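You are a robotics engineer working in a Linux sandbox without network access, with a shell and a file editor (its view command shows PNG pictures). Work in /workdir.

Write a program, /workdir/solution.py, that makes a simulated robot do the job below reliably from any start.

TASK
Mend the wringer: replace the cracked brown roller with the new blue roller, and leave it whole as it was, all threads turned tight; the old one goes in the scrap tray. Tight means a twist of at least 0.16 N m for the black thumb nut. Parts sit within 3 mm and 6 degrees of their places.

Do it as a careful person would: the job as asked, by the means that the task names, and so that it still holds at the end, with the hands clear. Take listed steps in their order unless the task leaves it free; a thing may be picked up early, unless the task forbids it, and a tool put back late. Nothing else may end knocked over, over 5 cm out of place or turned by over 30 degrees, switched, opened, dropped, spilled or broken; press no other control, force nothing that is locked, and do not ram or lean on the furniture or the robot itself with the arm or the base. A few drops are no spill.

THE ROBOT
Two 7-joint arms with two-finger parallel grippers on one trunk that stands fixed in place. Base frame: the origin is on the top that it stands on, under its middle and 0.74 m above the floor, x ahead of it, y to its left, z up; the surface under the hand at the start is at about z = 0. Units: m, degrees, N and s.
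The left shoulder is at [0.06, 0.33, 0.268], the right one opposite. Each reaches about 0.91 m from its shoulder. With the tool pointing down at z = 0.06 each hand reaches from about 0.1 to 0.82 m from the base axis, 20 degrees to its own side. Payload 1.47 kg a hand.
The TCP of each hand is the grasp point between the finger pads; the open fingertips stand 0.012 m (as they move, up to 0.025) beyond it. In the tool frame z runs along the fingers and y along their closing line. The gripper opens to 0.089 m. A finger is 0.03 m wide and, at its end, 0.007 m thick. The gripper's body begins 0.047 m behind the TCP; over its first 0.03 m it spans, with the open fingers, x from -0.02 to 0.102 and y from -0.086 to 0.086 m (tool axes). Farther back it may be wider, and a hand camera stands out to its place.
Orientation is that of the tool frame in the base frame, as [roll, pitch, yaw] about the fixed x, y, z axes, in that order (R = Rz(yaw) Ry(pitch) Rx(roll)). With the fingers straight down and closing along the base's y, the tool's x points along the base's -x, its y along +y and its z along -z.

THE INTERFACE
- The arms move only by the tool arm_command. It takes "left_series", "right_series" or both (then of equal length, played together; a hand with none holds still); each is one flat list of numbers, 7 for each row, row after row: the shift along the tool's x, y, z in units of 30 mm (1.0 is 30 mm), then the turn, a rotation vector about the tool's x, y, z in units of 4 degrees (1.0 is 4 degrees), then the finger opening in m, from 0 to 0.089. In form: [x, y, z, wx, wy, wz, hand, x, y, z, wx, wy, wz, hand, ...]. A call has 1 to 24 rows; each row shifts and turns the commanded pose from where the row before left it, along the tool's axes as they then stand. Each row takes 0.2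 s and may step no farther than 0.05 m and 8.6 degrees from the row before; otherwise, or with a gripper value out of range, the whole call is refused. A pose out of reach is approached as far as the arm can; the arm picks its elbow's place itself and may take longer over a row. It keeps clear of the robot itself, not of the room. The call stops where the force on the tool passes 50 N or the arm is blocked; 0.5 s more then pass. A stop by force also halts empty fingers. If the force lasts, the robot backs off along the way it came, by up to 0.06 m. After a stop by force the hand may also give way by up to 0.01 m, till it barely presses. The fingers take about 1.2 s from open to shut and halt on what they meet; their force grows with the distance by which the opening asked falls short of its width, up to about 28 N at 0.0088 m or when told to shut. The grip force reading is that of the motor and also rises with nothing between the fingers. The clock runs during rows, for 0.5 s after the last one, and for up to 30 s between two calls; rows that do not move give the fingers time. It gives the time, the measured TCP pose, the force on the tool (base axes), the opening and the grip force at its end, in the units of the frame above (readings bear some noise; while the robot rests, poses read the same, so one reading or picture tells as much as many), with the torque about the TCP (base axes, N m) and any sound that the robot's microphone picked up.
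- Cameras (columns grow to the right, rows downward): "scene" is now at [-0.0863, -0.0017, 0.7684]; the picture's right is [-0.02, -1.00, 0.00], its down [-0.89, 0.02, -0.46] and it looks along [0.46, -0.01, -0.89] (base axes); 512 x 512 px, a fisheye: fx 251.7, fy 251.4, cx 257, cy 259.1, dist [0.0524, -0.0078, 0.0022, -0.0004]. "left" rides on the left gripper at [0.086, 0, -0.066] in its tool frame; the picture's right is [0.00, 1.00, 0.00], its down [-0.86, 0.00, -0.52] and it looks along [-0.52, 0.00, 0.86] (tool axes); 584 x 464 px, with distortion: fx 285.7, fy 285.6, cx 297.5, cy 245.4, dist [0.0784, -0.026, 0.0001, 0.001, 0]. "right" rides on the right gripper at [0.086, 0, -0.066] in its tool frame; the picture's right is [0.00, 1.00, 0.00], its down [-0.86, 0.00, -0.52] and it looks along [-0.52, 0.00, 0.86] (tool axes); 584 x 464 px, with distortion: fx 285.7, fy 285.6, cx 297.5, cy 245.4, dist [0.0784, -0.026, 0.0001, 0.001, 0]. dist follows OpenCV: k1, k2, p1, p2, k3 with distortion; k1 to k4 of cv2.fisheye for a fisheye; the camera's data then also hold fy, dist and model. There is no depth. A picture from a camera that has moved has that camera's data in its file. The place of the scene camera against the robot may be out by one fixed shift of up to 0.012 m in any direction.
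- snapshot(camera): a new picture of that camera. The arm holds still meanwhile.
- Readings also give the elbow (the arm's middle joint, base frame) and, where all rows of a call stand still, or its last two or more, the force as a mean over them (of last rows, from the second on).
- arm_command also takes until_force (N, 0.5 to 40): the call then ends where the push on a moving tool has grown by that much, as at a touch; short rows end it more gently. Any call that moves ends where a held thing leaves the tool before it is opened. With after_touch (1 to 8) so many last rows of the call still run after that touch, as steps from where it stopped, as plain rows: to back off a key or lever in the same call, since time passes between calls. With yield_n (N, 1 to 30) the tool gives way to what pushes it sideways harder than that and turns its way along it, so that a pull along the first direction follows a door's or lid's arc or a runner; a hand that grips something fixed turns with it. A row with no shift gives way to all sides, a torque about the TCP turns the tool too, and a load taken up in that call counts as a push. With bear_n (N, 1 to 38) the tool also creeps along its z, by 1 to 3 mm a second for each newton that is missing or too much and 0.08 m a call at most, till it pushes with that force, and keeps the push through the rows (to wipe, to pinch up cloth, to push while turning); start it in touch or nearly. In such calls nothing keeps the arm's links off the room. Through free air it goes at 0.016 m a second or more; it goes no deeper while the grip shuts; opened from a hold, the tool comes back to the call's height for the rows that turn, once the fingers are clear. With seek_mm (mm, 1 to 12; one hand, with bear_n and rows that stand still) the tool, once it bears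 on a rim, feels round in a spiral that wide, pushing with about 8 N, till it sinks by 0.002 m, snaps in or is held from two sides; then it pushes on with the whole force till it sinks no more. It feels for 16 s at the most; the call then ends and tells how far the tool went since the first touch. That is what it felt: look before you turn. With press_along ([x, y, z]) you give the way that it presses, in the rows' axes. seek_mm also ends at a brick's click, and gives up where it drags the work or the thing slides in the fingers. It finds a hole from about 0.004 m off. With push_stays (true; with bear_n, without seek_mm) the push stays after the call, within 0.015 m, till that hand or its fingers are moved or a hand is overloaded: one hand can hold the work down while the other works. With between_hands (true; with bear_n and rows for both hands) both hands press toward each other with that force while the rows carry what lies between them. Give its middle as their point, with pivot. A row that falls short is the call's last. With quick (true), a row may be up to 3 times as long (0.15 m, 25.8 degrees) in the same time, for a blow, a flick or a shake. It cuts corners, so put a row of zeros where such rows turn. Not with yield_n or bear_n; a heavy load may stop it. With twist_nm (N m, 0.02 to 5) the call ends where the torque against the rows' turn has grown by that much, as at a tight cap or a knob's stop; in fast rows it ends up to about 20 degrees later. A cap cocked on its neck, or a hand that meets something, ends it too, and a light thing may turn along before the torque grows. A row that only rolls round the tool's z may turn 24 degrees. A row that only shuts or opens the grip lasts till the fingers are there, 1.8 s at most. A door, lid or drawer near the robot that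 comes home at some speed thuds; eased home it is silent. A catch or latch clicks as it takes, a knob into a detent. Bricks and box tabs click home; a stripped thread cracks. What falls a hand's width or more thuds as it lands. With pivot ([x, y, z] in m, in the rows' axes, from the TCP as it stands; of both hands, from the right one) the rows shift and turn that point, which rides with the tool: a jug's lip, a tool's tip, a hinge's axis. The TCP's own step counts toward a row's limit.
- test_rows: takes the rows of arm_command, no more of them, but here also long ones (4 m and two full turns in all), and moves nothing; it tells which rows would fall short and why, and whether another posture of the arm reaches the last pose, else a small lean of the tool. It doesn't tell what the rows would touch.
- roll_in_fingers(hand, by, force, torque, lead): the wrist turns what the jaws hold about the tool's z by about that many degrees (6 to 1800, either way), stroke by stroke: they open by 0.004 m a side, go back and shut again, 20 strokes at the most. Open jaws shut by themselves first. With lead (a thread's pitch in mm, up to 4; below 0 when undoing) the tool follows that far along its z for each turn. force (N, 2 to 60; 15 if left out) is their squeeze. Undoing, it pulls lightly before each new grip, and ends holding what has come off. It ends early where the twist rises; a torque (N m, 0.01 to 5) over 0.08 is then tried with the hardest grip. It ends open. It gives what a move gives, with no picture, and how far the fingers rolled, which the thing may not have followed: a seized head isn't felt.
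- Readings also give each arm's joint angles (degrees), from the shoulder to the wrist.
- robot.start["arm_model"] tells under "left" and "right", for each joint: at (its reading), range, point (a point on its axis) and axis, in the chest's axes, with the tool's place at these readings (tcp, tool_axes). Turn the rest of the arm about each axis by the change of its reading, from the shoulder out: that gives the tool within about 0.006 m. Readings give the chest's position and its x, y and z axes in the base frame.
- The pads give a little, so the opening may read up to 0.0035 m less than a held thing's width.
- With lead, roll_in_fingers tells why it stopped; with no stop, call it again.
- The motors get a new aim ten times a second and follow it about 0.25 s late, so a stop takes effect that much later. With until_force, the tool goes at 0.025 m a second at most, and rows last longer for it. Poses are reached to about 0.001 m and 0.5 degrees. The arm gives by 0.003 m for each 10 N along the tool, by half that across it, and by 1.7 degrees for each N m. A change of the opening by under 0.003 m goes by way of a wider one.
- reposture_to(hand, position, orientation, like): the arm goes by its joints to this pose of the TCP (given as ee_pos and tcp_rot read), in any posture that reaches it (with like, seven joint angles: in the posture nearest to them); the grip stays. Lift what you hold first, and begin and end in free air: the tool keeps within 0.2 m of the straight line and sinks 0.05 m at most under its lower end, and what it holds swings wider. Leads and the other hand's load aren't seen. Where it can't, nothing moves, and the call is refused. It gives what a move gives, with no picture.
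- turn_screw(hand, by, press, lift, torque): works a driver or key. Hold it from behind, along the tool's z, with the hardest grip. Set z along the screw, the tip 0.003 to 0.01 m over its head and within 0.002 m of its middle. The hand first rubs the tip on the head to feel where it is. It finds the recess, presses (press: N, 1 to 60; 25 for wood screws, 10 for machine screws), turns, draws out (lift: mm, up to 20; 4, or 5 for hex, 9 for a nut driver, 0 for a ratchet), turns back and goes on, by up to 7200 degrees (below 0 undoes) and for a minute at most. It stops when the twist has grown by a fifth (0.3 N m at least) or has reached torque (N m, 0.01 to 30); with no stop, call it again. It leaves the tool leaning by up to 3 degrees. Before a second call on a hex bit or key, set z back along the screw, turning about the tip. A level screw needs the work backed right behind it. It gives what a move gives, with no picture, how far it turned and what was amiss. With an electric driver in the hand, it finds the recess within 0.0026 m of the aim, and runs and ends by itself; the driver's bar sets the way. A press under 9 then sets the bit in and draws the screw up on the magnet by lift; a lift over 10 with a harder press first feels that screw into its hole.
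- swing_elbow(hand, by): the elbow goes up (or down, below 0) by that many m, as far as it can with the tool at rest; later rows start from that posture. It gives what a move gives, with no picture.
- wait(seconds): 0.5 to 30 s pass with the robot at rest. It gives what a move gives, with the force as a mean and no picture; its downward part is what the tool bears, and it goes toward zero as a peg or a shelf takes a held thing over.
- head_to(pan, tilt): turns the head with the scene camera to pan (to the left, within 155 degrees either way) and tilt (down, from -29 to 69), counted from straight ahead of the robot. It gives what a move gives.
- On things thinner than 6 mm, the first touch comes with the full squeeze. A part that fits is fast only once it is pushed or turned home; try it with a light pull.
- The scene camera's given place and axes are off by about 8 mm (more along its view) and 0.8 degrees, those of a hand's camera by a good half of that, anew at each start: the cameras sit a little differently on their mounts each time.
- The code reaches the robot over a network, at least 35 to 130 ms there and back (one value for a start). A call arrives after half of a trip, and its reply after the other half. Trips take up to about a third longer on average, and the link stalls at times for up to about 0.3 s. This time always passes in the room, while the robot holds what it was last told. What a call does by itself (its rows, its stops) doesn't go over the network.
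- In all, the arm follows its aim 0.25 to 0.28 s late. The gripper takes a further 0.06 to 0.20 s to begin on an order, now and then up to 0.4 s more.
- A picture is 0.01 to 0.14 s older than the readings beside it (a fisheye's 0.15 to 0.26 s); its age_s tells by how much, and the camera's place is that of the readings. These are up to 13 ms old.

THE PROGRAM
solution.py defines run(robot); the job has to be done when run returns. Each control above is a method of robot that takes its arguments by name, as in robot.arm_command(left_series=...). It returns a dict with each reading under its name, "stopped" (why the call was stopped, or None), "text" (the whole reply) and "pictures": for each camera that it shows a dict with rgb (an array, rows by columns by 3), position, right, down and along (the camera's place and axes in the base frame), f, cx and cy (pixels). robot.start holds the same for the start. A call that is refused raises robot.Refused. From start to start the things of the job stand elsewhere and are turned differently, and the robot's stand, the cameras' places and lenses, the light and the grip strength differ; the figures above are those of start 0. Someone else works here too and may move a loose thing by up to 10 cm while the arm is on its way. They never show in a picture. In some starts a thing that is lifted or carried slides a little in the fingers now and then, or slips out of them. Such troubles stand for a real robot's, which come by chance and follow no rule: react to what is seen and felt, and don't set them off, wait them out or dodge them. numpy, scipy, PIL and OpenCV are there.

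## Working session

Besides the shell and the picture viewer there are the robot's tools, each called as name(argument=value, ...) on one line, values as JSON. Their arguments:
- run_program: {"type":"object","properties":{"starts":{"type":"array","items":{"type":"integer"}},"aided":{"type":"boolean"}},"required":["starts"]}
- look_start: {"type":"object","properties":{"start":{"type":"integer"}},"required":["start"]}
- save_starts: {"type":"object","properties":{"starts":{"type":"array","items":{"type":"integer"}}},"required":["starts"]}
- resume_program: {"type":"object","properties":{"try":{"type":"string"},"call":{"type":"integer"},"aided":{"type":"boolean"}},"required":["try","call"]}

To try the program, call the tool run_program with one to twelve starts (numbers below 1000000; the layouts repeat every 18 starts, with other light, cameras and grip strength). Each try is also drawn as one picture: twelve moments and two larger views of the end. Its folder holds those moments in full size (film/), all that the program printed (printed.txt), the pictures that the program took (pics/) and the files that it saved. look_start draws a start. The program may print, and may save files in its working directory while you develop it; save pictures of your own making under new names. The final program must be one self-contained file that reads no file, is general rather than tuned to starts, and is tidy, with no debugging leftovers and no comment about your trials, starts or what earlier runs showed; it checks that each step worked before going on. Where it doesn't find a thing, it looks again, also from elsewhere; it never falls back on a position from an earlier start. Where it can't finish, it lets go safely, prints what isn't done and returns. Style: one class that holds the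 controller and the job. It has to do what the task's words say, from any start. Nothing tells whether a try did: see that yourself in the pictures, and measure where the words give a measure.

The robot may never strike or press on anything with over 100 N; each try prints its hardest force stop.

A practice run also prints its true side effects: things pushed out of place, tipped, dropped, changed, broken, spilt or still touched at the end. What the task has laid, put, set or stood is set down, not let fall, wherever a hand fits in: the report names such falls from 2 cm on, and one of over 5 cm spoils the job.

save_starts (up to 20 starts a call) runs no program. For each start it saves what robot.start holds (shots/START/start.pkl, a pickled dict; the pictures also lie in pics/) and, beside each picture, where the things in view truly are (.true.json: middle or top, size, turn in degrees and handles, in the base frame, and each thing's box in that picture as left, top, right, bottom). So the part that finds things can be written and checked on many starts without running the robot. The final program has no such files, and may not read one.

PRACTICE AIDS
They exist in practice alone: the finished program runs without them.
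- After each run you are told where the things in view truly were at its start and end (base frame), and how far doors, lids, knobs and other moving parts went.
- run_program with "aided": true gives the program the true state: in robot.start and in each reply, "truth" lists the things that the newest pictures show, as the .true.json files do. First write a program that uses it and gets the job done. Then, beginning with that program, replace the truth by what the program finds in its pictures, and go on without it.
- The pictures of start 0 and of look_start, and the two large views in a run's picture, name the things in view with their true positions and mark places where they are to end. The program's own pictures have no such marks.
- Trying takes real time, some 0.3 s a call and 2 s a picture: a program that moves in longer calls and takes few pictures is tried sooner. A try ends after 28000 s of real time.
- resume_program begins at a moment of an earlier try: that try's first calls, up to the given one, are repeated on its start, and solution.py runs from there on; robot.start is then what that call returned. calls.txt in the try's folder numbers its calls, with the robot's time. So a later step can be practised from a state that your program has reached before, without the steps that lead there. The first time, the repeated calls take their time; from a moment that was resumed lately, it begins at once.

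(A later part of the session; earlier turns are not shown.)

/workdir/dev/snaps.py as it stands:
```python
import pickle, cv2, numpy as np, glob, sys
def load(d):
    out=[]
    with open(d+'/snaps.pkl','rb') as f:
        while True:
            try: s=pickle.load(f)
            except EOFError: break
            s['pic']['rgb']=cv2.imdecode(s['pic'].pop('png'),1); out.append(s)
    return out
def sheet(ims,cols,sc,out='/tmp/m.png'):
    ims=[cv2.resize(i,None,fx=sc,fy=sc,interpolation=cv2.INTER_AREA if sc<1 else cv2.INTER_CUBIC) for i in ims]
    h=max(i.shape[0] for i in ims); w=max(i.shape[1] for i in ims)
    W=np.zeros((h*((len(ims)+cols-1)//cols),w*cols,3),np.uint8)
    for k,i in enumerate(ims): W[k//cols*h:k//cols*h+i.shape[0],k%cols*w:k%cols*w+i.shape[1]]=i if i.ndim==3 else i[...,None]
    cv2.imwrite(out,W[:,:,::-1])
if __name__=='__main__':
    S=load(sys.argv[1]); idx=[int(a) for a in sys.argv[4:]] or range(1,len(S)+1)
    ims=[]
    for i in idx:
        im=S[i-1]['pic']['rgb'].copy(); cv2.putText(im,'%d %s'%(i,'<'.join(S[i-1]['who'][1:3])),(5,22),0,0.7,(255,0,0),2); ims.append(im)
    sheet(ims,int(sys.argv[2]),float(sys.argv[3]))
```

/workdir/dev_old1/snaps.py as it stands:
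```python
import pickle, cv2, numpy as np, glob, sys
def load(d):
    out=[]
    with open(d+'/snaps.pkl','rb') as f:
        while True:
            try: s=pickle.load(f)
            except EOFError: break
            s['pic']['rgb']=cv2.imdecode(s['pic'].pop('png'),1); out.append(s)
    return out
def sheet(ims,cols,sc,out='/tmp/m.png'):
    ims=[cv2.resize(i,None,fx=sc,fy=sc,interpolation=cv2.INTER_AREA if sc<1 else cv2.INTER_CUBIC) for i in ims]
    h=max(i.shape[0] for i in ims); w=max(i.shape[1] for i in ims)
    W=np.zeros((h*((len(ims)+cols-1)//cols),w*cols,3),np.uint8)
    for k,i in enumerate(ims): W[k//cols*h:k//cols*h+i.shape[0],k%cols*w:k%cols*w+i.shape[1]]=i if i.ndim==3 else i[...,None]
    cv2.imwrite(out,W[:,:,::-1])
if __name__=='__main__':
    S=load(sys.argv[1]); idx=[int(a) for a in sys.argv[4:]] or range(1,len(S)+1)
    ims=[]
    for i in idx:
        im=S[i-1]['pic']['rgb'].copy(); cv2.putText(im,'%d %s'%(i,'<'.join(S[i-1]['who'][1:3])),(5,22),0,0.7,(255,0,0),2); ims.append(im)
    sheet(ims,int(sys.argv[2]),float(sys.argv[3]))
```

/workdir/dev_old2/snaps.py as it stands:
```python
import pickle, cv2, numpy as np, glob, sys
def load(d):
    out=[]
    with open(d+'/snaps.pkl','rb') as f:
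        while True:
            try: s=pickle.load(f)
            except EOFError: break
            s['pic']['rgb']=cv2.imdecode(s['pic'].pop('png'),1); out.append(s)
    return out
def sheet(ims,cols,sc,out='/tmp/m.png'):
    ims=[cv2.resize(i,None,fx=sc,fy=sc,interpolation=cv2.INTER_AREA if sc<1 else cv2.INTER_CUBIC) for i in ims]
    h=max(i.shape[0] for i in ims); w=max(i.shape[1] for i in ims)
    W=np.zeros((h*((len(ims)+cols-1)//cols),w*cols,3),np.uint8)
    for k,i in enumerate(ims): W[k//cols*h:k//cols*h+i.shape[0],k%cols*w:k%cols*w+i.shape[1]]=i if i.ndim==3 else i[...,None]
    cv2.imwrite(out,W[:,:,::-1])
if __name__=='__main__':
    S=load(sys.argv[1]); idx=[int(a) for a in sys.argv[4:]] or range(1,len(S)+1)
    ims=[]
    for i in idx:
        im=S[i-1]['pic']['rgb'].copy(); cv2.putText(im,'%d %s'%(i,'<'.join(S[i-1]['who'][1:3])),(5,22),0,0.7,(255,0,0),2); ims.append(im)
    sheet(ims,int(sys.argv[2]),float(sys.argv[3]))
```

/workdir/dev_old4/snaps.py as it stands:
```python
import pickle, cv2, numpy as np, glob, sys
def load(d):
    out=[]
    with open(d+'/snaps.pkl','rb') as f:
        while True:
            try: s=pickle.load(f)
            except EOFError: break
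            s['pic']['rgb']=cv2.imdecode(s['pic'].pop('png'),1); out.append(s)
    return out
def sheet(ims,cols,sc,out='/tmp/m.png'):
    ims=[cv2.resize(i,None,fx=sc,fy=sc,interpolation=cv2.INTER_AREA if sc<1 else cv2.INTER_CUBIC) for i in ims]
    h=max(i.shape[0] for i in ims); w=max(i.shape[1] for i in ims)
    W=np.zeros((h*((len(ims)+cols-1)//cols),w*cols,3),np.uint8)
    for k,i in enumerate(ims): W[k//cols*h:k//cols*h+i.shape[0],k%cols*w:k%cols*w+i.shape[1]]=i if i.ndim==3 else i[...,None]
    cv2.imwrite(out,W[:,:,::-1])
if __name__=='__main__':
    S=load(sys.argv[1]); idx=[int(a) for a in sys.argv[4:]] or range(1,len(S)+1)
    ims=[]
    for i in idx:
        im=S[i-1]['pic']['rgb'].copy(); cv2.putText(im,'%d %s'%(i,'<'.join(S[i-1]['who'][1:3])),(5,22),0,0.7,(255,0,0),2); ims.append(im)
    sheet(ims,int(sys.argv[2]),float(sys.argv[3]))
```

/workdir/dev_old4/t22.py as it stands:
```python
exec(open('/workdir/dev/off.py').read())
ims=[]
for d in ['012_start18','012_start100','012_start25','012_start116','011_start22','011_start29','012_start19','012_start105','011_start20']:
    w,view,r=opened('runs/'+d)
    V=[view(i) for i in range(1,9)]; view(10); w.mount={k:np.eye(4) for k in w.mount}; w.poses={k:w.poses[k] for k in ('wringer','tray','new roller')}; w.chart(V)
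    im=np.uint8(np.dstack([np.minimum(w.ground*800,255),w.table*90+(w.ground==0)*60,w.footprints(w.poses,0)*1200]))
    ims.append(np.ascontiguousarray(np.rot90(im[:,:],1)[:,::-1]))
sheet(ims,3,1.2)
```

```bash
cd /workdir && cat dev/p2.py dev/p3.py
```

```text
class WringerRepair:
    def __init__(self, robot):
        self.robot = robot
        self.state = robot.start
        self.opening = dict.fromkeys(HANDS, OPEN)
        self.mount = {camera: np.eye(4) for camera in HANDS + ('scene',)}
        self.correction = np.eye(4)
        self.table_colour = {}
        self.calibrated = set()
        self.arms = {hand: self.read_arm(hand) for hand in HANDS}
        self.hands = HANDS
        self.ground = np.full(MAP_SHAPE, LOW, np.float32)
        self.table = np.ones(MAP_SHAPE, bool)
        self.poses = {}
        self.models = {}
        self.seated = set()
        self.misses = []
        self.held = None

    def part(self, name):
        """The model of a thing as it rests now."""
        return self.models.get(name) or MODELS.get(name) or MODELS[kind_of(name)]

    # ---- kinematics

    def read_arm(self, hand):
        model, chest = self.robot.start['arm_model'][hand], self.robot.start['chest position']
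        axes = np.array(model['axis']) / np.linalg.norm(model['axis'], axis=1)[:, None]
        tool = shift(*np.add(model['tcp'], chest))
        tool[:3, :3] = Rotation.from_matrix(np.transpose(model['tool_axes'])).as_matrix()
        return dict(axes=axes, points=np.add(model['point'], chest), at=np.array(model['at']),
                    range=np.array(model['range']), tool=tool, sense=np.sign(axes[0, 2]))

    def forward(self, hand, joints):
        arm, frame, points, axes = self.arms[hand], np.eye(4), [], []
        for axis, point, angle in zip(arm['axes'], arm['points'], np.radians(joints - arm['at'])):
            points.append(placed(frame, point))
            axes.append(frame[:3, :3] @ axis)
            joint = spin(axis * angle)
            joint[:3, 3] = point - joint[:3, :3] @ point
            frame = frame @ joint
        return frame @ arm['tool'], np.array(points), np.array(axes)

    def solve(self, hand, pose):
        """Joint angles of the elbow-up posture for a tool pose, or None."""
        arm, wrist = self.arms[hand], pose[:3, 3] - 0.25 * pose[:3, 2]
        if np.linalg.norm(wrist - arm['points'][1]) > 0.74:
            return None
        azimuth = self.azimuth(hand, wrist)
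        roll = wrap(azimuth - bearing_of(pose[:3, 1]) - 90)
        joints = np.array([arm['sense'] * azimuth, -10, 0, 120, 0, 70, arm['sense'] * roll])
        lowest, highest = (arm['range'] + [3, -3]).T
        for step in range(30):
            tool, points, axes = self.forward(hand, joints)
            error = np.r_[pose[:3, 3] - tool[:3, 3], 0.3 * turn_vector(pose @ inv(tool))]
            if np.linalg.norm(error) < 3e-4:
                return joints
            jacobian = np.vstack([np.cross(axes, tool[:3, 3] - points).T, 0.3 * axes.T])
            if step < 15:
                jacobian[:, 2] = 0
            else:
                jacobian[:, (joints <= lowest) | (joints >= highest)] = 0
            change = jacobian.T @ np.linalg.solve(jacobian @ jacobian.T + 1e-4 * np.eye(6), error)
            joints = joints + np.degrees(change) * min(1, 0.4 / np.abs(change).max())
            joints[6] = wrap(joints[6])
            joints = np.clip(joints, lowest, highest)
        return None

    def shoulder(self, hand):
        return self.arms[hand]['points'][0, :2]

    def azimuth(self, hand, point):
        return bearing_of(point[:2] - self.shoulder(hand))

    def heading(self, hand, pose):
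        """Where the hand's camera points, counted from the arm's azimuth."""
        return wrap(bearing_of(pose[:3, 1]) + 90 - self.azimuth(hand, pose[:3, 3]))

    def around_shoulder(self, hand, azimuth, radius, z, lean):
        return shift(*self.shoulder(hand), z) @ turn('z', azimuth) @ shift(radius) @ downward(0, lean)

    def lookout(self, hand, outward=40, radius=0.28):
        """A high pose, at an azimuth counted from straight ahead toward the hand's own side."""
        return self.around_shoulder(hand, outward * np.sign(self.shoulder(hand)[1]), radius, 0.42, 20)

    # ---- motion

    def tool(self, hand):
        pose = shift(*self.state[hand + '_ee_pos'])
        pose[:3, :3] = Rotation.from_euler('xyz', self.state[hand + '_tcp_rot'], degrees=True).as_matrix()
        return pose

    def width(self, hand):
        return self.state[hand + '_grip_width']

    def joints(self, hand):
        return np.array(self.state[hand + '_joint angles'])

    def rows(self, hand, poses, step, angle):
        rows, start = [], self.tool(hand)
        for pose in poses:
            distance, degrees = gap(start, pose)
            count = max(1, int(np.ceil(max(distance / step, degrees / angle))))
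            change = inv(start) @ pose
            rotation = turn_vector(change) / count
            for i in range(count):
                along = placed(spin(-rotation * i), change[:3, 3] / count)
                rows.append([*along / 0.03, *np.degrees(rotation) / 4, self.opening[hand]])
            start = pose
        return rows

    def send(self, hand, rows, **options):
        """Plays rows; returns why they were stopped, or None."""
        for i in range(0, len(rows), 24):
            series = {hand + '_series': np.ravel(rows[i:i + 24]).tolist()}
            self.state = self.robot.arm_command(**series, **options)
            if self.state['stopped']:
                return self.state['stopped']
        return None

    def move(self, hand, *poses, step=0.03, angle=7.0, **options):
        return self.send(hand, self.rows(hand, poses, step, angle), **options)

    def steadied(self, hand, pose):
        """The pose with the hand's present tilt where that is near enough, as small tilts jog the arm."""
        here = self.tool(hand)
        change = turn_vector(inv(here) @ pose)
        if np.degrees(np.linalg.norm(change[:2])) < 0.7:
            change[:2] = 0
        return shift(*(pose - here)[:3, 3]) @ here @ spin(change)

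    def settle(self, hand, pose, tolerance=0.0006):
        for _ in range(4):
            aim = self.steadied(hand, pose)
            distance, degrees = gap(self.tool(hand), aim)
            if distance < tolerance and degrees < 0.3:
                break
            self.move(hand, aim)
        return gap(self.tool(hand), pose)[0] < 0.003

    def grip(self, hand, opening):
        self.opening[hand] = opening
        self.send(hand, [[0, 0, 0, 0, 0, 0, opening]])

    def swing(self, hand, pose):
        """Takes an empty hand to a high pose by its joints, in the elbow-up posture."""
        joints = self.solve(hand, pose)
        if joints is None:
            return False
        angles = Rotation.from_matrix(pose[:3, :3]).as_euler('xyz', degrees=True)
        try:
            self.state = self.robot.reposture_to(hand=hand, position=pose[:3, 3].tolist(),
                                                 orientation=angles.tolist(), like=joints.tolist())
        except self.robot.Refused:
            return False
        return gap(self.tool(hand), pose)[0] < 0.01

    # ---- vision

    def look(self, camera):
        picture = self.robot.snapshot(camera=camera)['pictures'][camera]
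        stated = np.eye(4)
        stated[:3] = np.transpose([picture[key] for key in ('right', 'down', 'along', 'position')])
        view = dict(picture, camera=camera, stated=self.correction @ stated, covers=[])
        if camera in HANDS:
            view['covers'] = [placed(self.tool(camera), solid) for solid in finger_solids(self.width(camera))]
        if camera not in self.table_colour:
            ahead = project(view, self.eye(view), grid((0.1, -0.4), 0.02, (48, 21), 0.0))
            clear = look_up(self.unhidden(view), ahead) > 0.99
            self.table_colour[camera] = np.median(look_up(view['rgb'], ahead)[clear], axis=0)
        return dict(view, tones=tones(view['rgb'], self.table_colour[camera]))

    def eye(self, view):
        return view['stated'] @ self.mount[view['camera']]

    def unhidden(self, view, solids=()):
        """Mask of the pixels that neither the view's covers, such as the fingers, nor the given solids hide."""
        covered = np.zeros(view['rgb'].shape[:2], np.uint8)
        for solid in [*view['covers'], *solids]:
            between = np.concatenate([solid, (solid[:, None] + solid[::3]).reshape(-1, 3) / 2])
            fill_hull(covered, project(view, self.eye(view), between), 1)
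        margin = 3 if view['camera'] in self.calibrated else 16
        return cv2.dilate(covered, np.ones((2 * margin + 1,) * 2, np.uint8)) == 0

    def singled_out(self, views, name):
        """The views with the other parts covered up."""
        others = [placed(pose, solid) for other, pose in self.poses.items() for solid in self.part(other).solids
                  if other not in (name, 'wringer', 'tray') and name != 'tray']
        return [dict(view, covers=view['covers'] + others) for view in views]

    def votes(self, views, colour, points):
        """For a grid of points: how many views show the colour there, and how many show the place."""
        shown, seen = 0.0, 0.0
        for view in views:
            pixels, clear = project(view, self.eye(view), points), self.unhidden(view)
            shown = shown + look_up(colour_mask(view['tones'], colour) & clear, pixels)
            seen = seen + look_up(clear, pixels)
        return shown, seen

    def match(self, views, name, centre, reach, cell=0.004, avoid=()):
        """The best level placement of a thing's pattern within `reach` of `centre`, and its score."""
        def share(colour, z):
            shown, seen = self.votes(views, colour, places + [0, 0, z])
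            return np.minimum(shown / np.maximum(0.7 * seen, 1.0), 1.0).astype(np.float32)

        pattern, views = self.part(name).pattern, self.singled_out(views, name)
        half = int(max(np.linalg.norm(region[:, :2], axis=1).max() for _, region, _ in pattern) / cell) + 1
        size = 2 * (int(reach / cell) + half) + 1
        places = grid(np.subtract(centre[:2], cell * (size // 2)), cell, (size, size), 0.0)
        layers = [share(colour, region[0, 2]) for colour, region, _ in pattern]
        in_the_open = 0.3 + cv2.blur(share('table', 0.0), (2 * half + 1,) * 2) if is_small(name) else 1.0
        allowed = np.linalg.norm(places[..., :2] - centre[:2], axis=2) <= reach
        allowed &= look_up(self.table, (places[..., :2] - MAP_CORNER) / MAP_CELL) > 0.5
        for point in avoid:
            allowed &= np.linalg.norm(places[..., :2] - point[:2], axis=2) > 0.025
        best, best_score = None, -np.inf
        for yaw in (0,) if is_small(name) else range(0, 180, 3):
            score = np.where(allowed, 0.0, -9.0)
            for layer, (_, region, weight) in zip(layers, pattern):
                kernel = np.zeros((2 * half + 1,) * 2, np.float32)
                fill_hull(kernel, placed(turn('z', yaw), region)[:, :2] / cell + half, 1)
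                score += in_the_open * cv2.filter2D(layer, -1, kernel * (weight / kernel.sum()))
            if score.max() > best_score:
                best_score = score.max()
                best = shift(*places.reshape(-1, 3)[score.argmax()]) @ turn('z', yaw)
        return best, best_score

    def outline(self, view, solids, pose):
        """Points on the solids' silhouette (in their own frame) with its outward normals in the picture."""
        eye, points, normals, hulls = self.eye(view), [], [], []
        flats = []
        for solid in solids:
            seen = placed(inv(eye) @ pose, solid)
            flats.append((seen[:, :2] / np.maximum(seen[:, 2:], 0.004)).astype(np.float32))
            hulls.append(cv2.convexHull(flats[-1], returnPoints=False)[:, 0])
        for index, (solid, hull) in enumerate(zip(solids, hulls)):
            others = [flats[j][hulls[j]] for j in range(len(solids)) if j != index]
            for a, b in zip(solid[hull], solid[np.roll(hull, -1)]):
                count = int(np.clip(np.linalg.norm(b - a) / 0.002, 1, 30))
                for point in a + np.outer((np.arange(count) + 0.5) / count, b - a):
                    seen = placed(inv(eye) @ pose, point)
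                    flat = tuple(seen[:2] / max(seen[2], 0.004))
                    if all(cv2.pointPolygonTest(other, flat, False) < 0 for other in others):
                        points.append(point)
                        normals.append(point + 0.01 * (b - a))
        points, ahead = np.array(points), np.array(normals)
        along = project(view, eye, placed(pose, ahead)) - project(view, eye, placed(pose, points))
        return points, along[:, ::-1] * [1, -1] / np.linalg.norm(along, axis=1)[:, None]

    def edges(self, view, part, pose, reach):
        """Outline points, their normals, the pixels of the edges found across them, and weights."""
        points, normals = self.outline(view, part.outlined, pose)
        pixels = project(view, self.eye(view), placed(pose, points))
        steps = np.arange(-reach - 2.0, reach + 2.1, 0.5)
        lines = pixels[:, None] + steps[:, None] * normals[:, None]
        profile = look_up(view['tones'] @ np.float32(part.mix), lines)
        clear = look_up(self.unhidden(view, [placed(pose, solid) for solid in part.hiding]), lines) > 0.99
        fall = (profile[:, :-8] + profile[:, 2:-6] - profile[:, 6:-2] - profile[:, 8:]) / 2
        fall = np.where(clear[:, :-8] & clear[:, 8:], np.maximum(fall, 0), 0)
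        steps = steps[4:-4]
        peak = np.argmax(fall * (1 - 0.4 * np.abs(steps) / reach), axis=1)
        near = fall ** 4 * (np.abs(steps - steps[peak, None]) <= 2) + 1e-12
        found = pixels + normals * ((near @ steps) / near.sum(1))[:, None]
        weights = np.clip(fall.max(1) / 0.3, 0, 1) ** 2
        usable = clear[:, len(clear[0]) // 2 - 4] & clear[:, len(clear[0]) // 2 + 4]
        return points[usable], normals[usable], found[usable], weights[usable]

    def fit(self, views, part, pose, slack=None, reaches=None, mount_slack=None):
        """Fits a thing's outline to the edges in the views.

        `slack` tells how far the pose may shift (m) and turn (degrees) about its own axes, by default
        on its level; with `mount_slack` the camera's mount is fitted along. Returns the pose and the
        share of the outline that lies on an edge."""
        def changed(frame, change):
            return frame @ shift(*change[:3]) @ spin(np.radians(change[3:6]))

        camera, slack = views[0]['camera'], slack or (0.01, 0.01, 0, 0, 0, 8 * bool(part.period))
        scales = np.r_[slack, np.zeros(6) if mount_slack is None else mount_slack, 1.0]
        free, state = np.flatnonzero(scales), np.zeros(13)
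        start, mount, support = pose, self.mount[camera], 0.0
        for reach in reaches or ((12, 8, 5, 3, 3) if camera in self.calibrated else (16, 12, 8, 7)):
            found = [self.edges(view, part, pose, reach) for view in views]
            weights = np.concatenate([edges[3] for edges in found])
            if len(weights) < 8:
                return pose, 0.0

            def misfit(values):
                change = values * scales
                thing, fixing = changed(start, change[:6]), changed(mount, change[6:12])
                return np.nan_to_num(np.concatenate([
                    np.sum((project(view, view['stated'] @ fixing, placed(thing, points)) - pixels) * normals, 1)
                    for view, (points, normals, pixels, _) in zip(views, found)]) + change[12])

            residuals = misfit(state)
            slopes = np.transpose([(misfit(state + 0.01 * np.eye(13)[i]) - residuals) / 0.01 for i in free])
            step = np.zeros(len(free))
            for spread in np.geomspace(reach, 0.25 * reach, 6):
                trust = 0.3 * weights / (1 + ((residuals + slopes @ step) / spread) ** 2) ** 2
                step = -np.linalg.solve(slopes.T @ (trust[:, None] * slopes) + np.eye(len(free)),
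                                        slopes.T @ (trust * residuals) + state[free])
            state[free] += step
            pose = changed(start, (state * scales)[:6])
            self.mount[camera] = changed(mount, (state * scales)[6:12])
            support = np.mean(weights * (np.abs(misfit(state) - state[12] / 2) < reach / 2))
        return pose, support

    def silhouette(self, view, solids, pose):
        image = np.zeros(view['rgb'].shape[:2], np.uint8)
        for solid in solids:
            fill_hull(image, project(view, self.eye(view), placed(pose, solid)), 1)
        return image

    def agreement(self, views, solids, colour, pose):
        """How well the solids' silhouette and a colour cover each other in the views, from 0 to 1."""
        both, either = 0, 1
        for view in views:
            drawn = self.silhouette(view, solids, pose)
            blobs = cv2.connectedComponents(np.uint8(colour_mask(view['tones'], colour)))[1]
            shown = np.isin(blobs, blobs[drawn > 0]) & (blobs > 0)
            counted = cv2.dilate(drawn, np.ones((41, 41), np.uint8)) & self.unhidden(view)
            both, either = both + np.sum(drawn & shown & counted), either + np.sum((drawn | shown) & counted)
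        return both / either

    def steel_share(self, views, part, pose):
        """How much of the place of a bearing's spring shows steel."""
        places = [self.silhouette(view, part.hiding, pose) & self.unhidden(view) for view in views]
        steel = sum(np.sum(place & colour_mask(view['tones'], 'steel')) for place, view in zip(places, views))
        return steel / (np.sum(places) + 1)

    def brass_shift(self, view, pose):
        """By how many pixels the foot of a bearing between the fingers is off its place; None if it does not show."""
        drawn = self.silhouette(view, BLOCK[:2], pose)
        foot = np.flatnonzero(drawn.any(1))[0]
        brass = colour_mask(view['tones'], 'brass') & drawn.any(0)
        rows = np.flatnonzero(brass[foot - 25:foot + 28].sum(1) > 2)
        return abs(rows[0] - 29) if len(rows) else None
```

```bash
cd /workdir && sed -n 556,800p runs/019_start48/log.txt | cut -c1-260 | awk 'NR<=62 || NR>200' ; cat dev/hook.py dev/devrun.py
```

```text
# recognise bar ([150.1, 830.1, 0.0], 0.0) [('bar', ([150.0, 829.4, 0.0], 0.2), (0.86), (0.81))]
  test reachable<plan left hand would fall short: row 22, 23 (row 22: the arm would meet the robot's body; short by 0.021 m and 0.0 degrees; no clear posture reaches the la
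  test reachable<plan every row is in reach
  test reachable<plan left hand would fall short: row 23 (row 23: the arm would meet the robot's body; short by 0.05 m and 0.0 degrees; no clear posture reaches the last po
  test reachable<plan every row is in reach
  test reachable<plan left hand would fall short: row 23 (row 23: the arm would meet the robot's body; short by 0.049 m and 0.0 degrees; no clear posture reaches the last p
  test reachable<plan every row is in reach
  test reachable<plan left hand would fall short: row 22, 23 (row 22: the arm would meet the robot's body; short by 0.007 m and 2.0 degrees; no clear posture reaches the la
  test reachable<plan every row is in reach
  test reachable<plan left hand would fall short: row 22, 23 (row 22: the arm would meet the robot's body; short by 0.004 m and 1.0 degrees; no clear posture reaches the la
  test reachable<plan every row is in reach
  test reachable<plan left hand would fall short: row 23 (row 23: the arm would meet the robot's body; short by 0.051 m and 0.0 degrees; no clear posture reaches the last p
  test reachable<plan every row is in reach
  test reachable<plan left hand would fall short: row 23 (row 23: the arm would meet the robot's body; short by 0.05 m and 0.0 degrees; no clear posture reaches the last po
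  test reachable<plan every row is in reach
  test reachable<plan left hand would fall short: row 23 (row 23: the arm would meet the robot's body; short by 0.051 m and 0.0 degrees; no clear posture reaches the last p
  test reachable<plan every row is in reach
  test reachable<plan left hand would fall short: row 23 (row 23: the arm would meet the robot's body; short by 0.049 m and 0.0 degrees; no clear posture reaches the last p
  test reachable<plan every row is in reach
  test reachable<plan left hand would fall short: row 22, 23 (row 22: the arm would meet the robot's body; short by 0.006 m and 1.0 degrees; no clear posture reaches the la
  test reachable<plan every row is in reach
  test reachable<plan left hand would fall short: row 23 (row 23: the arm would meet the robot's body; short by 0.051 m and 0.0 degrees; no clear posture reaches the last p
  test reachable<plan every row is in reach
  test reachable<plan left hand would fall short: row 22, 23 (row 22: the arm would meet the robot's body; short by 0.012 m and 7.0 degrees; no clear posture reaches the la
  test reachable<plan every row is in reach
  test reachable<plan left hand would fall short: row 22, 23 (row 22: the arm would meet the robot's body; short by 0.007 m and 1.0 degrees; no clear posture reaches the la
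  test reachable<plan every row is in reach
  test reachable<plan left hand would fall short: row 22, 23 (row 22: the arm would meet the robot's body; short by 0.006 m and 1.0 degrees; no clear posture reaches the la
  test reachable<plan every row is in reach
  test reachable<plan left hand would fall short: row 23 (row 23: the arm would meet the robot's body; short by 0.05 m and 0.0 degrees; no clear posture reaches the last po
  test reachable<plan every row is in reach
  test reachable<plan left hand would fall short: row 22, 23 (row 22: the arm would meet the robot's body; short by 0.01 m and 6.0 degrees; no clear posture reaches the las
  test reachable<plan every row is in reach
  test reachable<plan left hand would fall short: row 23 (row 23: the arm would meet the robot's body; short by 0.048 m and 0.0 degrees; no clear posture reaches the last p
  test reachable<plan every row is in reach
  test reachable<plan left hand would fall short: row 23 (row 23: the arm would meet the robot's body; short by 0.042 m and 0.0 degrees; no clear posture reaches the last p
  test reachable<plan every row is in reach
  test reachable<plan left hand would fall short: row 23 (row 23: the arm would meet the robot's body; short by 0.033 m and 0.0 degrees; no clear posture reaches the last p
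  test reachable<plan every row is in reach
  test reachable<plan every row is in reach
# plan bar left True ([162.3, 829.4, 31.2], -179.8) [-0.5  -0.   -0.87] ([195.0, 307.7, 197.2], 90.0) [-0.    0.5  -0.87]
 978.8 l glide<travel<close_in [0.162, 0.83, 0.0861] [-180.0, -30.0, -179.9] F [0.3, -0.2, 0.1] T [0.02, -0.01, -0.01] w 0.0527 0.0 [-37, 31, -34, 108, -13, 57, 119]  
  snap 67 left look<close_in<attempt<transfer
  true [('ure bar', [0.15, 0.829, 0.01], 0.0, 0), ('umb nut', [-0.011, 0.615, 0.009], 7.0, 0)]
# confirm bar ([150.0, 829.8, 0.0], 0.2) 0.9 0.4 0.0
 981.7 l close_in<attempt<transfer [0.1627, 0.8296, 0.0465] [179.9, -30.0, -179.9] F [0.1, -0.9, 1.7] T [0.02, 0.0, 0.0] w 0.0527 0.0 [-38, 36, -34, 109, -11, 52, 120] eft hand): the force on the tool changed by as muc 
# missed bar stopped in row 11 (left hand): the force on the tool changed by as much as was asked; the commanded pose now lies on the row's line, as far along as the tool got 0.0527
 982.5 l grip<let_go<close_in [0.1629, 0.8295, 0.0469] [-180.0, -30.0, -179.9] F [0.1, -0.6, 1.5] T [0.01, -0.01, 0.0] w 0.0518 0.2 [-38, 36, -34, 109, -11, 52, 120]  
 984.0 l let_go<close_in<attempt [0.1621, 0.8294, 0.1015] [-180.0, -30.0, 180.0] F [0.2, -0.2, 0.0] T [0.01, -0.01, 0.0] w 0.0525 0.1 [-36, 30, -36, 108, -13, 59, 118]  
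 985.8 l rise<relocate<travel [0.1609, 0.8283, 0.3584] [-180.0, -29.9, -180.0] F [0.7, -0.5, -1.0] T [0.02, 0.04, 0.03] w 0.0889 0.0 [-32, 18, -41, 81, -17, 94, 107]  
 988.9 l swing<relocate<travel [0.1496, 0.8299, 0.361] [180.0, 0.2, 79.9] F [0.9, -0.4, -0.4] T [0.0, -0.05, 0.02] w 0.0889 0.1 [-73, 7, -7, 87, 1, 86, 0]  
 990.7 l relocate<travel<hover [0.1515, 0.829, 0.1975] [-179.8, 0.0, 79.5] F [-0.9, -1.3, -0.8] T [0.03, 0.01, -0.02] w 0.0889 0.0 [-78, 9, -2, 112, 0, 60, 0]  
 995.6 l glide<round_about<locate [0.1482, 0.8299, 0.2015] [-179.8, -0.1, -40.0] F [0.1, -0.6, -0.7] T [0.01, 0.01, -0.02] w 0.0889 0.0 [-82, 8, 2, 111, 0, 60, -120]  
  snap 68 left look<round_about<locate<attempt
  true [('ure bar', [0.101, 0.856, 0.01], 2.0, 0), ('umb nut', [-0.011, 0.615, 0.009], 7.0, 0)]
1001.3 l glide<round_about<locate [0.1505, 0.8294, 0.2013] [-180.0, 0.0, 113.2] F [1.2, -0.2, -0.1] T [-0.02, 0.0, 0.03] w 0.0889 0.0 [-75, 9, -5, 111, 1, 60, 33]  
1004.8 l glide<round_about<locate [0.1507, 0.8293, 0.2003] [-180.0, 0.0, -160.2] F [-0.2, 0.3, -0.8] T [-0.02, 0.02, 0.01] w 0.0889 0.0 [-67, 9, -13, 111, 2, 60, 118]  
  snap 69 left look<round_about<locate<attempt
  true [('ure bar', [0.101, 0.856, 0.01], 2.0, 0), ('umb nut', [-0.011, 0.615, 0.009], 7.0, 0)]
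1009.8 l glide<round_about<locate [0.1509, 0.8294, 0.1998] [-179.8, 0.0, 79.6] F [0.8, -0.5, 0.5] T [-0.01, 0.01, -0.03] w 0.0889 0.1 [-77, 9, -3, 111, 0, 60, 0]  
  snap 70 left look<round_about<locate<attempt
  true [('ure bar', [0.101, 0.856, 0.01], 2.0, 0), ('umb nut', [-0.011, 0.615, 0.009], 7.0, 0)]
  test reachable<plan left hand would fall short: row 1, 2 (row 1: the arm is stretched; short by 0.077 m and 0.0 degrees; another posture of the arm reaches the last pose)
  test reachable<plan left hand would fall short: row 1, 2 (row 1: the arm is stretched; short by 0.077 m and 0.0 degrees; another posture of the arm reaches the last pose)
  test reachable<plan left hand would fall short: row 1, 2 (row 1: the arm is stretched; short by 0.077 m and 0.0 degrees; another posture of the arm reaches the last pose)
  test reachable<plan left hand would fall short: row 1, 2 (row 1: the arm is stretched; short by 0.077 m and 0.0 degrees; another posture of the arm reaches the last pose)
  test reachable<plan left hand would fall short: row 1, 2 (row 1: the arm is stretched; short by 0.077 m and 0.0 degrees; another posture of the arm reaches the last pose)
  test reachable<plan left hand would fall short: row 1, 2 (row 1: the arm is stretched; short by 0.077 m and 0.0 degrees; another posture of the arm reaches the last pose)
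  test reachable<plan left hand would fall short: row 1, 2 (row 1: the arm is stretched; short by 0.077 m and 0.0 degrees; another posture of the arm reaches the last pose)
  test reachable<plan left hand would fall short: row 1, 2, 3, 4, 5, 6, 7, 8, 10, 11, 12 (row 1: the arm is stretched; short by 0.077 m and 0.0 degrees; another posture of 
  test reachable<plan left hand would fall short: row 1, 2, 3, 4, 5, 6, 7, 8 (row 1: the arm is stretched; short by 0.077 m and 0.0 degrees; another posture of the arm reac
  test reachable<plan left hand would fall short: row 1, 2 (row 1: the arm is stretched; short by 0.077 m and 0.0 degrees; another posture of the arm reaches the last pose)
  test reachable<plan left hand would fall short: row 1, 2 (row 1: the arm is stretched; short by 0.077 m and 0.0 degrees; another posture of the arm reaches the last pose)
  test reachable<plan left hand would fall short: row 1, 2 (row 1: the arm is stretched; short by 0.077 m and 0.0 degrees; another posture of the arm reaches the last pose)
  test reachable<plan left hand would fall short: row 1, 2 (row 1: the arm is stretched; short by 0.077 m and 0.0 degrees; another posture of the arm reaches the last pose)
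  test reachable<plan left hand would fall short: row 1, 2 (row 1: the arm is stretched; short by 0.077 m and 0.0 degrees; another posture of the arm reaches the last pose)
  test reachable<plan left hand would fall short: row 1, 2 (row 1: the arm is stretched; short by 0.077 m and 0.0 degrees; another posture of the arm reaches the last pose)
  test reachable<plan left hand would fall short: row 1, 2, 3, 4, 5, 6, 7, 8, 10, 11, 12 (row 1: the arm is stretched; short by 0.077 m and 0.0 degrees; another posture of 
  test reachable<plan left hand would fall short: row 1, 2, 3, 4, 5, 6, 7, 8 (row 1: the arm is stretched; short by 0.077 m and 0.0 degrees; another posture of the arm reac
  test reachable<plan left hand would fall short: row 1, 2, 3, 4, 5, 6, 7, 8, 10, 11, 12 (row 1: the arm is stretched; short by 0.077 m and 0.0 degrees; another posture of 
  test reachable<plan left hand would fall short: row 1, 2, 3, 4, 5, 6, 7, 8 (row 1: the arm is stretched; short by 0.077 m and 0.0 degrees; another posture of the arm reac
  test reachable<plan left hand would fall short: row 1, 2 (row 1: the arm is stretched; short by 0.077 m and 0.0 degrees; another posture of the arm reaches the last pose)
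  test reachable<plan left hand would fall short: row 1, 2 (row 1: the arm is stretched; short by 0.077 m and 0.0 degrees; another posture of the arm reaches the last pose)
  test reachable<plan left hand would fall short: row 1, 2 (row 1: the arm is stretched; short by 0.077 m and 0.0 degrees; another posture of the arm reaches the last pose)
  test reachable<plan left hand would fall short: row 1, 2 (row 1: the arm is stretched; short by 0.077 m and 0.0 degrees; another posture of the arm reaches the last pose)
# Traceback (most recent call last):
  File "solution.py", line 1483, in mend
    action(name)
    ~~~~~~^^^^^^
  File "solution.py", line 1452, in put_in
    self.transfer(name, self.seats_for)
    ~~~~~~~~~~~~~^^^^^^^^^^^^^^^^^^^^^^
  File "solution.py", line 1316, in transfer
    if not any(self.attempt(name, targets) for _ in range(20)):
           ~~~^^^^^^^^^^^^^^^^^^^^^^^^^^^^^^^^^^^^^^^^^^^^^^^^
  File "solution.py", line 1316, in <genexpr>
    if not any(self.attempt(name, targets) for _ in range(20)):
               ~~~~~~~~~~~~^^^^^^^^^^^^^^^
  File "solution.py", line 1309, in attempt
    hand, (pick, put, target), final = self.choose(name, self.parking(name) if toppled else targets(name))
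                                       ~~~~~~~~~~~^^^^^^^^^^^^^^^^^^^^^^^^^^^^^^^^^^^^^^^^^^^^^^^^^^^^^^^^
  File "solution.py", line 1144, in choose
    raise RuntimeError(f'no hand can move the {name}')
RuntimeError: no hand can move the bar

1105.0 l rise<relocate<stow [0.1002, 0.847, 0.4956] [179.9, 0.0, 85.7] F [0.2, -0.7, -0.4] T [-0.01, -0.02, 0.01] w 0.0519 0.0 [-84, 33, -7, 23, 5, 124, -1]  
1107.9 l swing<relocate<stow [0.2743, 0.5103, 0.4196] [-179.9, -20.0, 39.9] F [-0.1, 0.1, -0.2] T [-0.04, -0.01, 0.0] w 0.0519 0.1 [-40, -52, 0, 132, 0, 80, 0]  


import pickle as _pickle, time as _time
_LOG = open('log.txt', 'w')
def log(*a):
    print(*a, file=_LOG, flush=True)
class _Spy:
    def __init__(s, robot):
        s._r = robot; s.start = robot.start; s.Refused = robot.Refused; s.n = 0; s.meta = []; s.truth = None; s.last = robot.start
        _pickle.dump(robot.start, open('start.pkl', 'wb'))
    def __getattr__(s, name):
        import sys
        def call(**kw):
            f = sys._getframe(1); who = []
            while f and len(who) < 4 and f.f_code.co_name != 'run':
                if f.f_code.co_name not in ('send', 'move', '<lambda>', '<genexpr>', '<listcomp>'): who.append(f.f_code.co_name)
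                f = f.f_back
            try: r = getattr(s._r, name)(**kw)
            except s.Refused as e:
                log('REFUSED', name, who, str(e)[:200]); raise
            h = kw.get('hand') or kw.get('camera') or ('left' if 'left_series' in kw else 'right')
            if 'left_ee_pos' in r: s.last = r
            if name == 'snapshot':
                s.n += 1; s.truth = r.get('truth')
                pic = dict(r['pictures'][h]); pic['png'] = cv2.imencode('.png', pic.pop('rgb'))[1]
                with open('snaps.pkl', 'ab') as out:
                    _pickle.dump(dict(n=s.n, who=who, camera=h, pic=pic, mem={k: getattr(getattr(s, '__dict__').get('w'), k, None) for k in ('mount', 'correction', 'poses', 'calibrated', 'seated', 'held', 'opening', 'hands', 'models', 'misses')}, ground=cv2.imencode('.png', np.uint8(np.round(s.w.ground * 500)))[1], state=dict({k: v for k, v in s.last.items() if k not in ('pictures', 'text', 'arm_model')}, truth=s.truth)), out)
                log('  snap', s.n, h, '<'.join(who))
                if s.truth and h != 'scene' and who[-1] != 'look' and who[1] not in ('survey', 'circle'):
                    p = np.array(s.last[h + '_ee_pos'])
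                    near = sorted([t for t in s.truth if 'centre' in t and t['name'][:5] not in ('white', 'leafl')], key=lambda t: np.linalg.norm((t['centre'] - p)[:2]))[:2]
                    log('  true', [(t['name'][-7:], t['centre'], t['yaw'], t['tilt']) for t in near])
            elif name == 'test_rows':
                log('  test', '<'.join(who[:2]), r['text'][:150].replace('\n', ' '))
            elif h in ('left', 'right'):
                log('%6.1f' % r['time'], h[0], '<'.join(who[:3]), r[h + '_ee_pos'], r[h + '_tcp_rot'], 'F', r[h + '_contact_force'], 'T', r[h + '_ft_torque'], 'w', r[h + '_grip_width'], r[h + '_finger_force'],
                    np.round(r[h + '_joint angles']).astype(int).tolist(), (r['stopped'] or '')[20:70], r.get('sound', ''))
            return r
        return call


def fmt(T): return np.round(T[:3, 3] * 1000, 1).tolist(), round(float(bearing_of(T[:3, 0])), 1)
def note(*a): log('#', *[str(x).replace('np.float32', '').replace('np.float64', '') for x in a])
def run(robot):
    import traceback
    robot = _Spy(robot); w = WringerRepair(robot); robot.w = w
    try:
        w.mend()
        print('done', w.state['time'])
    except Exception as e:
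        log(traceback.format_exc()); print('FAILED', repr(e), w.state['time'])
    w.look('scene')
```

```bash
cd /workdir && cat dev/off.py dev/t22.py dev/t28.py; ls runs/019_start48 runs/019_start48/film | head -40; sed -n 617,660p runs/019_start48/log.txt | cut -c1-220 | grep -v test
```

```text
import sys, os, time, glob, pickle
sys.path.insert(0,'/workdir/dev')
from snaps import load, sheet
src=''.join(open('/workdir/dev/%s.py'%n).read() for n in ('p1','p1b','p2','p3','p4','p5') if os.path.exists('/workdir/dev/%s.py'%n))
exec(compile(src,'main','exec'))
def note(*a): print('#',*[str(x).replace('np.float32','').replace('np.float64','') for x in a])
class Fake:
    class Refused(Exception): pass
    def __init__(s,d): s.start=pickle.load(open(d+'/start.pkl','rb')); s.S=load(d); s.i=0
    def snapshot(s,camera): x=s.S[s.i]; return dict(x['state'],pictures={x['camera']:x['pic']})
def opened(d):
    r=Fake(d); w=WringerRepair(r)
    def view(n):
        r.i=n-1; w.state=r.S[n-1]['state']; w.__dict__.update({k:__import__('copy').deepcopy(x) for k,x in r.S[n-1].get('mem',{}).items() if x is not None and k!='resting'}); w.ground=np.float32(cv2.imdecode(r.S[n-1]['ground'],0))/500 if 'ground' in r.S[n-1] else w.ground; v=w.look(r.S[n-1]['camera']); v['truth']=r.S[n-1]['state'].get('truth'); v['who']=r.S[n-1]['who']; v['tool']=w.tool(v['camera']) if v['camera']!='scene' else None; return v
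    [view(i) for i in range(1,10)]
    return w,view,r
def truths(r,name):
    return [t for s in [r.start]+[x['state'] for x in r.S] for t in s.get('truth') or [] if t['name']==name]
def draw(w,v,kind,pose,size=None,sc=3):
    im=v['rgb'].copy(); im[~w.unhidden(v)]//=2; im[~w.unhidden(v),0]+=40
    p,n,f,wt=w.edges(v,MODELS[kind],pose,3); px=project(v,w.eye(v),placed(pose,p))
    im=cv2.resize(im,None,fx=sc,fy=sc,interpolation=cv2.INTER_CUBIC)
    for a,b,c in zip(px,f,wt):
        cv2.circle(im,tuple(np.round((a+.5)*sc-.5).astype(int)),1,(255,0,0),-1)
        if c>.3: cv2.circle(im,tuple(np.round((b+.5)*sc-.5).astype(int)),1,(0,255,0),-1)
    if size:
        c=np.nan_to_num(project(v,w.eye(v),placed(pose,np.concatenate(MODELS[kind].outlined).mean(0))),nan=200)
        im=cv2.getRectSubPix(im,(size*sc,size*sc),tuple(c*sc))
    return im
def fmt(T): return np.round(T[:3,3]*1000,1).tolist(), round(float(bearing_of(T[:3,0])),1)
def rechart(w,view,n):
    V=[view(i) for i in range(1,9)]; view(n); keep=dict(w.poses); m=dict(w.mount); c=set(w.calibrated)
    view(10); w.mount={k:np.eye(4) for k in w.mount}; w.poses={k:w.poses[k] for k in ('wringer','tray','new roller')}; w.chart(V)
    return view(n)
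exec(open('/workdir/dev/off.py').read())
ims=[]
for d in sys.argv[1:]:
    w,view,r=opened('runs/'+d)
    V=[view(i) for i in range(1,9)]; view(10); w.mount={k:np.eye(4) for k in w.mount}; w.poses={k:w.poses[k] for k in ('wringer','tray','new roller')}; w.chart(V)
    im=np.uint8(np.dstack([np.minimum(w.ground*800,255),w.table*90+(w.ground==0)*60,w.footprints(w.poses,0)*1200]))
    t=truths(r,'leaflet')
    if t:
        t=t[0]; P=shift(*t['centre'][:2])@turn('z',t['yaw']); F=placed(inv(P),grid(MAP_CORNER,MAP_CELL,MAP_SHAPE,0.0))
        H=np.where((abs(F[...,0])<0.21)&(abs(F[...,1])<0.0965),(0.0965-abs(F[...,1]))*0.265/0.0965,0)
        front=(abs(F[...,0])<0.19)&(H>0.03)&(H<0.2)&(F[...,1]<0)
        print(d,'under max %.0f mm, cells>3cm %d; front diff pct'%(1000*(H-w.ground).max(),((H-w.ground)>0.03).sum()),np.round(1000*np.percentile((w.ground-H)[front],[5,50,95])))
        cv2.polylines(im,[np.int32((placed(P,[[-.21,-.0965,0],[.21,-.0965,0],[.21,.0965,0],[-.21,.0965,0]])[:,:2]-MAP_CORNER)/MAP_CELL+.5)],True,(255,255,255),1)
    ims.append(np.ascontiguousarray(np.rot90(im[:,:],1)[:,::-1]))
sheet(ims,4,1.0)
exec(open('/workdir/dev/off.py').read())
for d,name in (('017_start19','near bearing'),('017_start30','near bearing'),('018_start23','old roller')):
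    w,view,r=opened('/workdir/runs/'+d)
    V=[view(i) for i in range(1,9)]; view(10); w.mount={k:np.eye(4) for k in w.mount}; w.poses={k:w.poses[k] for k in ('wringer','tray','new roller')}; w.chart(V); g=w.ground
    view(len(r.S)); w.ground=g; w.models={}; print(d,fmt(w.poses[name]))
    for hand in HANDS[:1+(name=='old roller')]:
      w.opening[hand]=w.part(name).opening
      for T in ([w.parking(name)]+([[(0.0, w.poses['tray'] @ shift(z=0.004) @ turn('z', yaw)) for yaw in (0, 180)]] if name=='old roller' else [])):
        O=w.options(hand,name,T); print(hand,len(T),len(O))
        for cost,pick,put,t in O[:2]:
          print('  ',round(cost,2),fmt(pick),np.round(pick[:3,2],2),fmt(put),np.round(w.solve(hand,pick)))
runs/019_start48:
calls.txt
film
film.png
log.txt
pics
printed.txt
snaps.pkl
solution.py
start.pkl

runs/019_start48/film:
00_0s.png
01_32s.png
02_83s.png
03_126s.png
04_183s.png
05_261s.png
06_410s.png
07_572s.png
08_751s.png
09_881s.png
10_1031s.png
11_1109s.png
  true [('ure bar', [0.101, 0.856, 0.01], 2.0, 0), ('umb nut', [-0.011, 0.615, 0.009], 7.0, 0)]
# match bar ([98.0, 853.4, 0.0], 3.0) 0.85
1014.5 l glide<travel<hover [0.0968, 0.8487, 0.495] [179.8, -0.1, 85.6] F [-0.3, -0.5, -0.8] T [0.02, 0.02, 0.0] w 0.0889 0.1 [-83, 32, -10, 24, 7, 124, -2]  
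1015.4 l rise<relocate<travel [0.0968, 0.8485, 0.4946] [179.7, 0.0, 85.6] F [-0.1, 0.0, 0.8] T [-0.02, -0.02, 0.0] w 0.0889 0.1 [-83, 32, -10, 24, 7, 124, -2]  
1017.9 l swing<relocate<travel [0.0852, 0.6793, 0.3801] [179.9, -0.1, 86.1] F [-0.1, -0.1, -0.2] T [0.0, 0.01, -0.03] w 0.0889 0.1 [-81, -24, -4, 115, -1, 89, 2]  
1021.6 l glide<relocate<travel [0.1015, 0.8462, 0.4967] [179.9, 0.0, 85.6] F [-0.4, 0.2, 0.7] T [0.0, 0.03, -0.01] w 0.0889 0.1 [-83, 32, -8, 24, 5, 124, -1]  
1022.5 l glide<round_about<locate [0.1017, 0.8448, 0.4962] [179.9, 0.1, 85.6] F [-0.2, 0.3, 0.6] T [-0.01, -0.03, 0.03] w 0.0889 0.0 [-83, 30, -8, 28, 5, 122, -1]  
1025.2 l glide<round_about<locate [0.0957, 0.841, 0.4948] [-179.9, 0.1, 53.0] F [-0.5, -0.3, 0.1] T [0.02, 0.03, 0.0] w 0.0889 0.1 [-84, 25, -4, 37, 2, 118, -34]  
  snap 71 left look<round_about<locate<attempt
  true [('ure bar', [0.101, 0.856, 0.01], 2.0, 0), ('umb nut', [-0.011, 0.615, 0.009], 7.0, 0)]
1030.8 l glide<round_about<locate [0.0921, 0.801, 0.1995] [179.9, 0.0, 140.1] F [0.7, 0.2, -0.3] T [-0.02, -0.01, 0.03] w 0.0889 0.0 [-80, 2, -6, 119, 0, 58, 54]  
1034.1 l glide<round_about<locate [0.0963, 0.8543, 0.2001] [-180.0, 0.0, -154.1] F [0.6, -0.3, -0.1] T [0.01, 0.0, 0.0] w 0.0889 0.1 [-83, 12, -3, 107, 1, 61, 119]  
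  snap 72 left look<round_about<locate<attempt
  true [('ure bar', [0.101, 0.856, 0.01], 2.0, 0), ('umb nut', [-0.011, 0.615, 0.009], 7.0, 0)]
1039.7 l glide<round_about<locate [0.0965, 0.8305, 0.3119] [179.8, 0.0, 103.9] F [0.3, -0.5, 0.5] T [-0.03, -0.02, -0.01] w 0.0889 0.1 [-82, 4, -4, 98, 0, 78, 18]  
1041.7 l glide<round_about<locate [0.0964, 0.8321, 0.5107] [179.7, -0.2, 101.8] F [-0.5, 0.8, -0.2] T [0.02, -0.02, 0.02] w 0.0889 0.1 [-86, 31, 1, 23, 0, 126, 16]  
  snap 73 left look<round_about<locate<attempt
  true [('ure bar', [0.101, 0.856, 0.01], 2.0, 0), ('umb nut', [-0.011, 0.615, 0.009], 7.0, 0)]
# match bar ([102.0, 853.4, 0.0], 3.0) 0.85
# recognise bar ([102.0, 853.4, 0.0], 3.0) [('bar', ([100.7, 856.0, 0.0], 2.4), (0.85), (0.89))]
1043.5 l glide<travel<hover [0.0962, 0.8307, 0.5106] [179.8, -0.1, 101.3] F [-0.7, 0.1, -0.9] T [-0.01, -0.04, 0.01] w 0.0889 0.0 [-86, 28, 0, 27, 0, 124, 16]  
1044.4 l rise<relocate<travel [0.0962, 0.8309, 0.5102] [179.8, -0.1, 101.3] F [0.0, -0.3, -0.2] T [0.0, 0.03, 0.0] w 0.0889 0.2 [-86, 28, 0, 27, 0, 124, 16]  
1046.9 l swing<relocate<travel [0.0871, 0.6784, 0.3806] [179.8, -0.1, 85.6] F [0.6, 0.0, 0.0] T [0.03, -0.02, -0.02] w 0.0889 0.1 [-84, -24, -1, 115, 0, 89, 0]  
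1050.6 l glide<relocate<travel [0.1002, 0.8482, 0.4944] [-179.7, -0.1, 85.6] F [-0.1, 0.3, 0.1] T [-0.02, 0.03, 0.01] w 0.0889 0.0 [-85, 35, -3, 18, 2, 126, 0]  
```

```bash
cd /workdir && python3 dev/t22.py 019_start48 019_start50 019_start37 019_start38 019_start39 019_start40 019_start43 019_start47 && cp /tmp/m.png /tmp/m1.png && python3 dev/snaps.py runs/019_start48 3 0.7 1 2 3 4 9 71
```

```text
019_start48 under max 65 mm, cells>3cm 4; front diff pct [-13.  12.  37.]
019_start50 under max 53 mm, cells>3cm 4; front diff pct [12. 13. 15.]
019_start37 under max 31 mm, cells>3cm 1; front diff pct [15. 23. 32.]
019_start38 under max 62 mm, cells>3cm 3; front diff pct [-15. -14. -12.]
019_start39 under max 214 mm, cells>3cm 16; front diff pct [ 1.  9. 18.]
019_start40 under max 1 mm, cells>3cm 0; front diff pct [15. 17. 18.]
019_start43 under max 20 mm, cells>3cm 0; front diff pct [-1.  8. 16.]
019_start47 under max 251 mm, cells>3cm 29; front diff pct [-10.  -8.  -7.]
```

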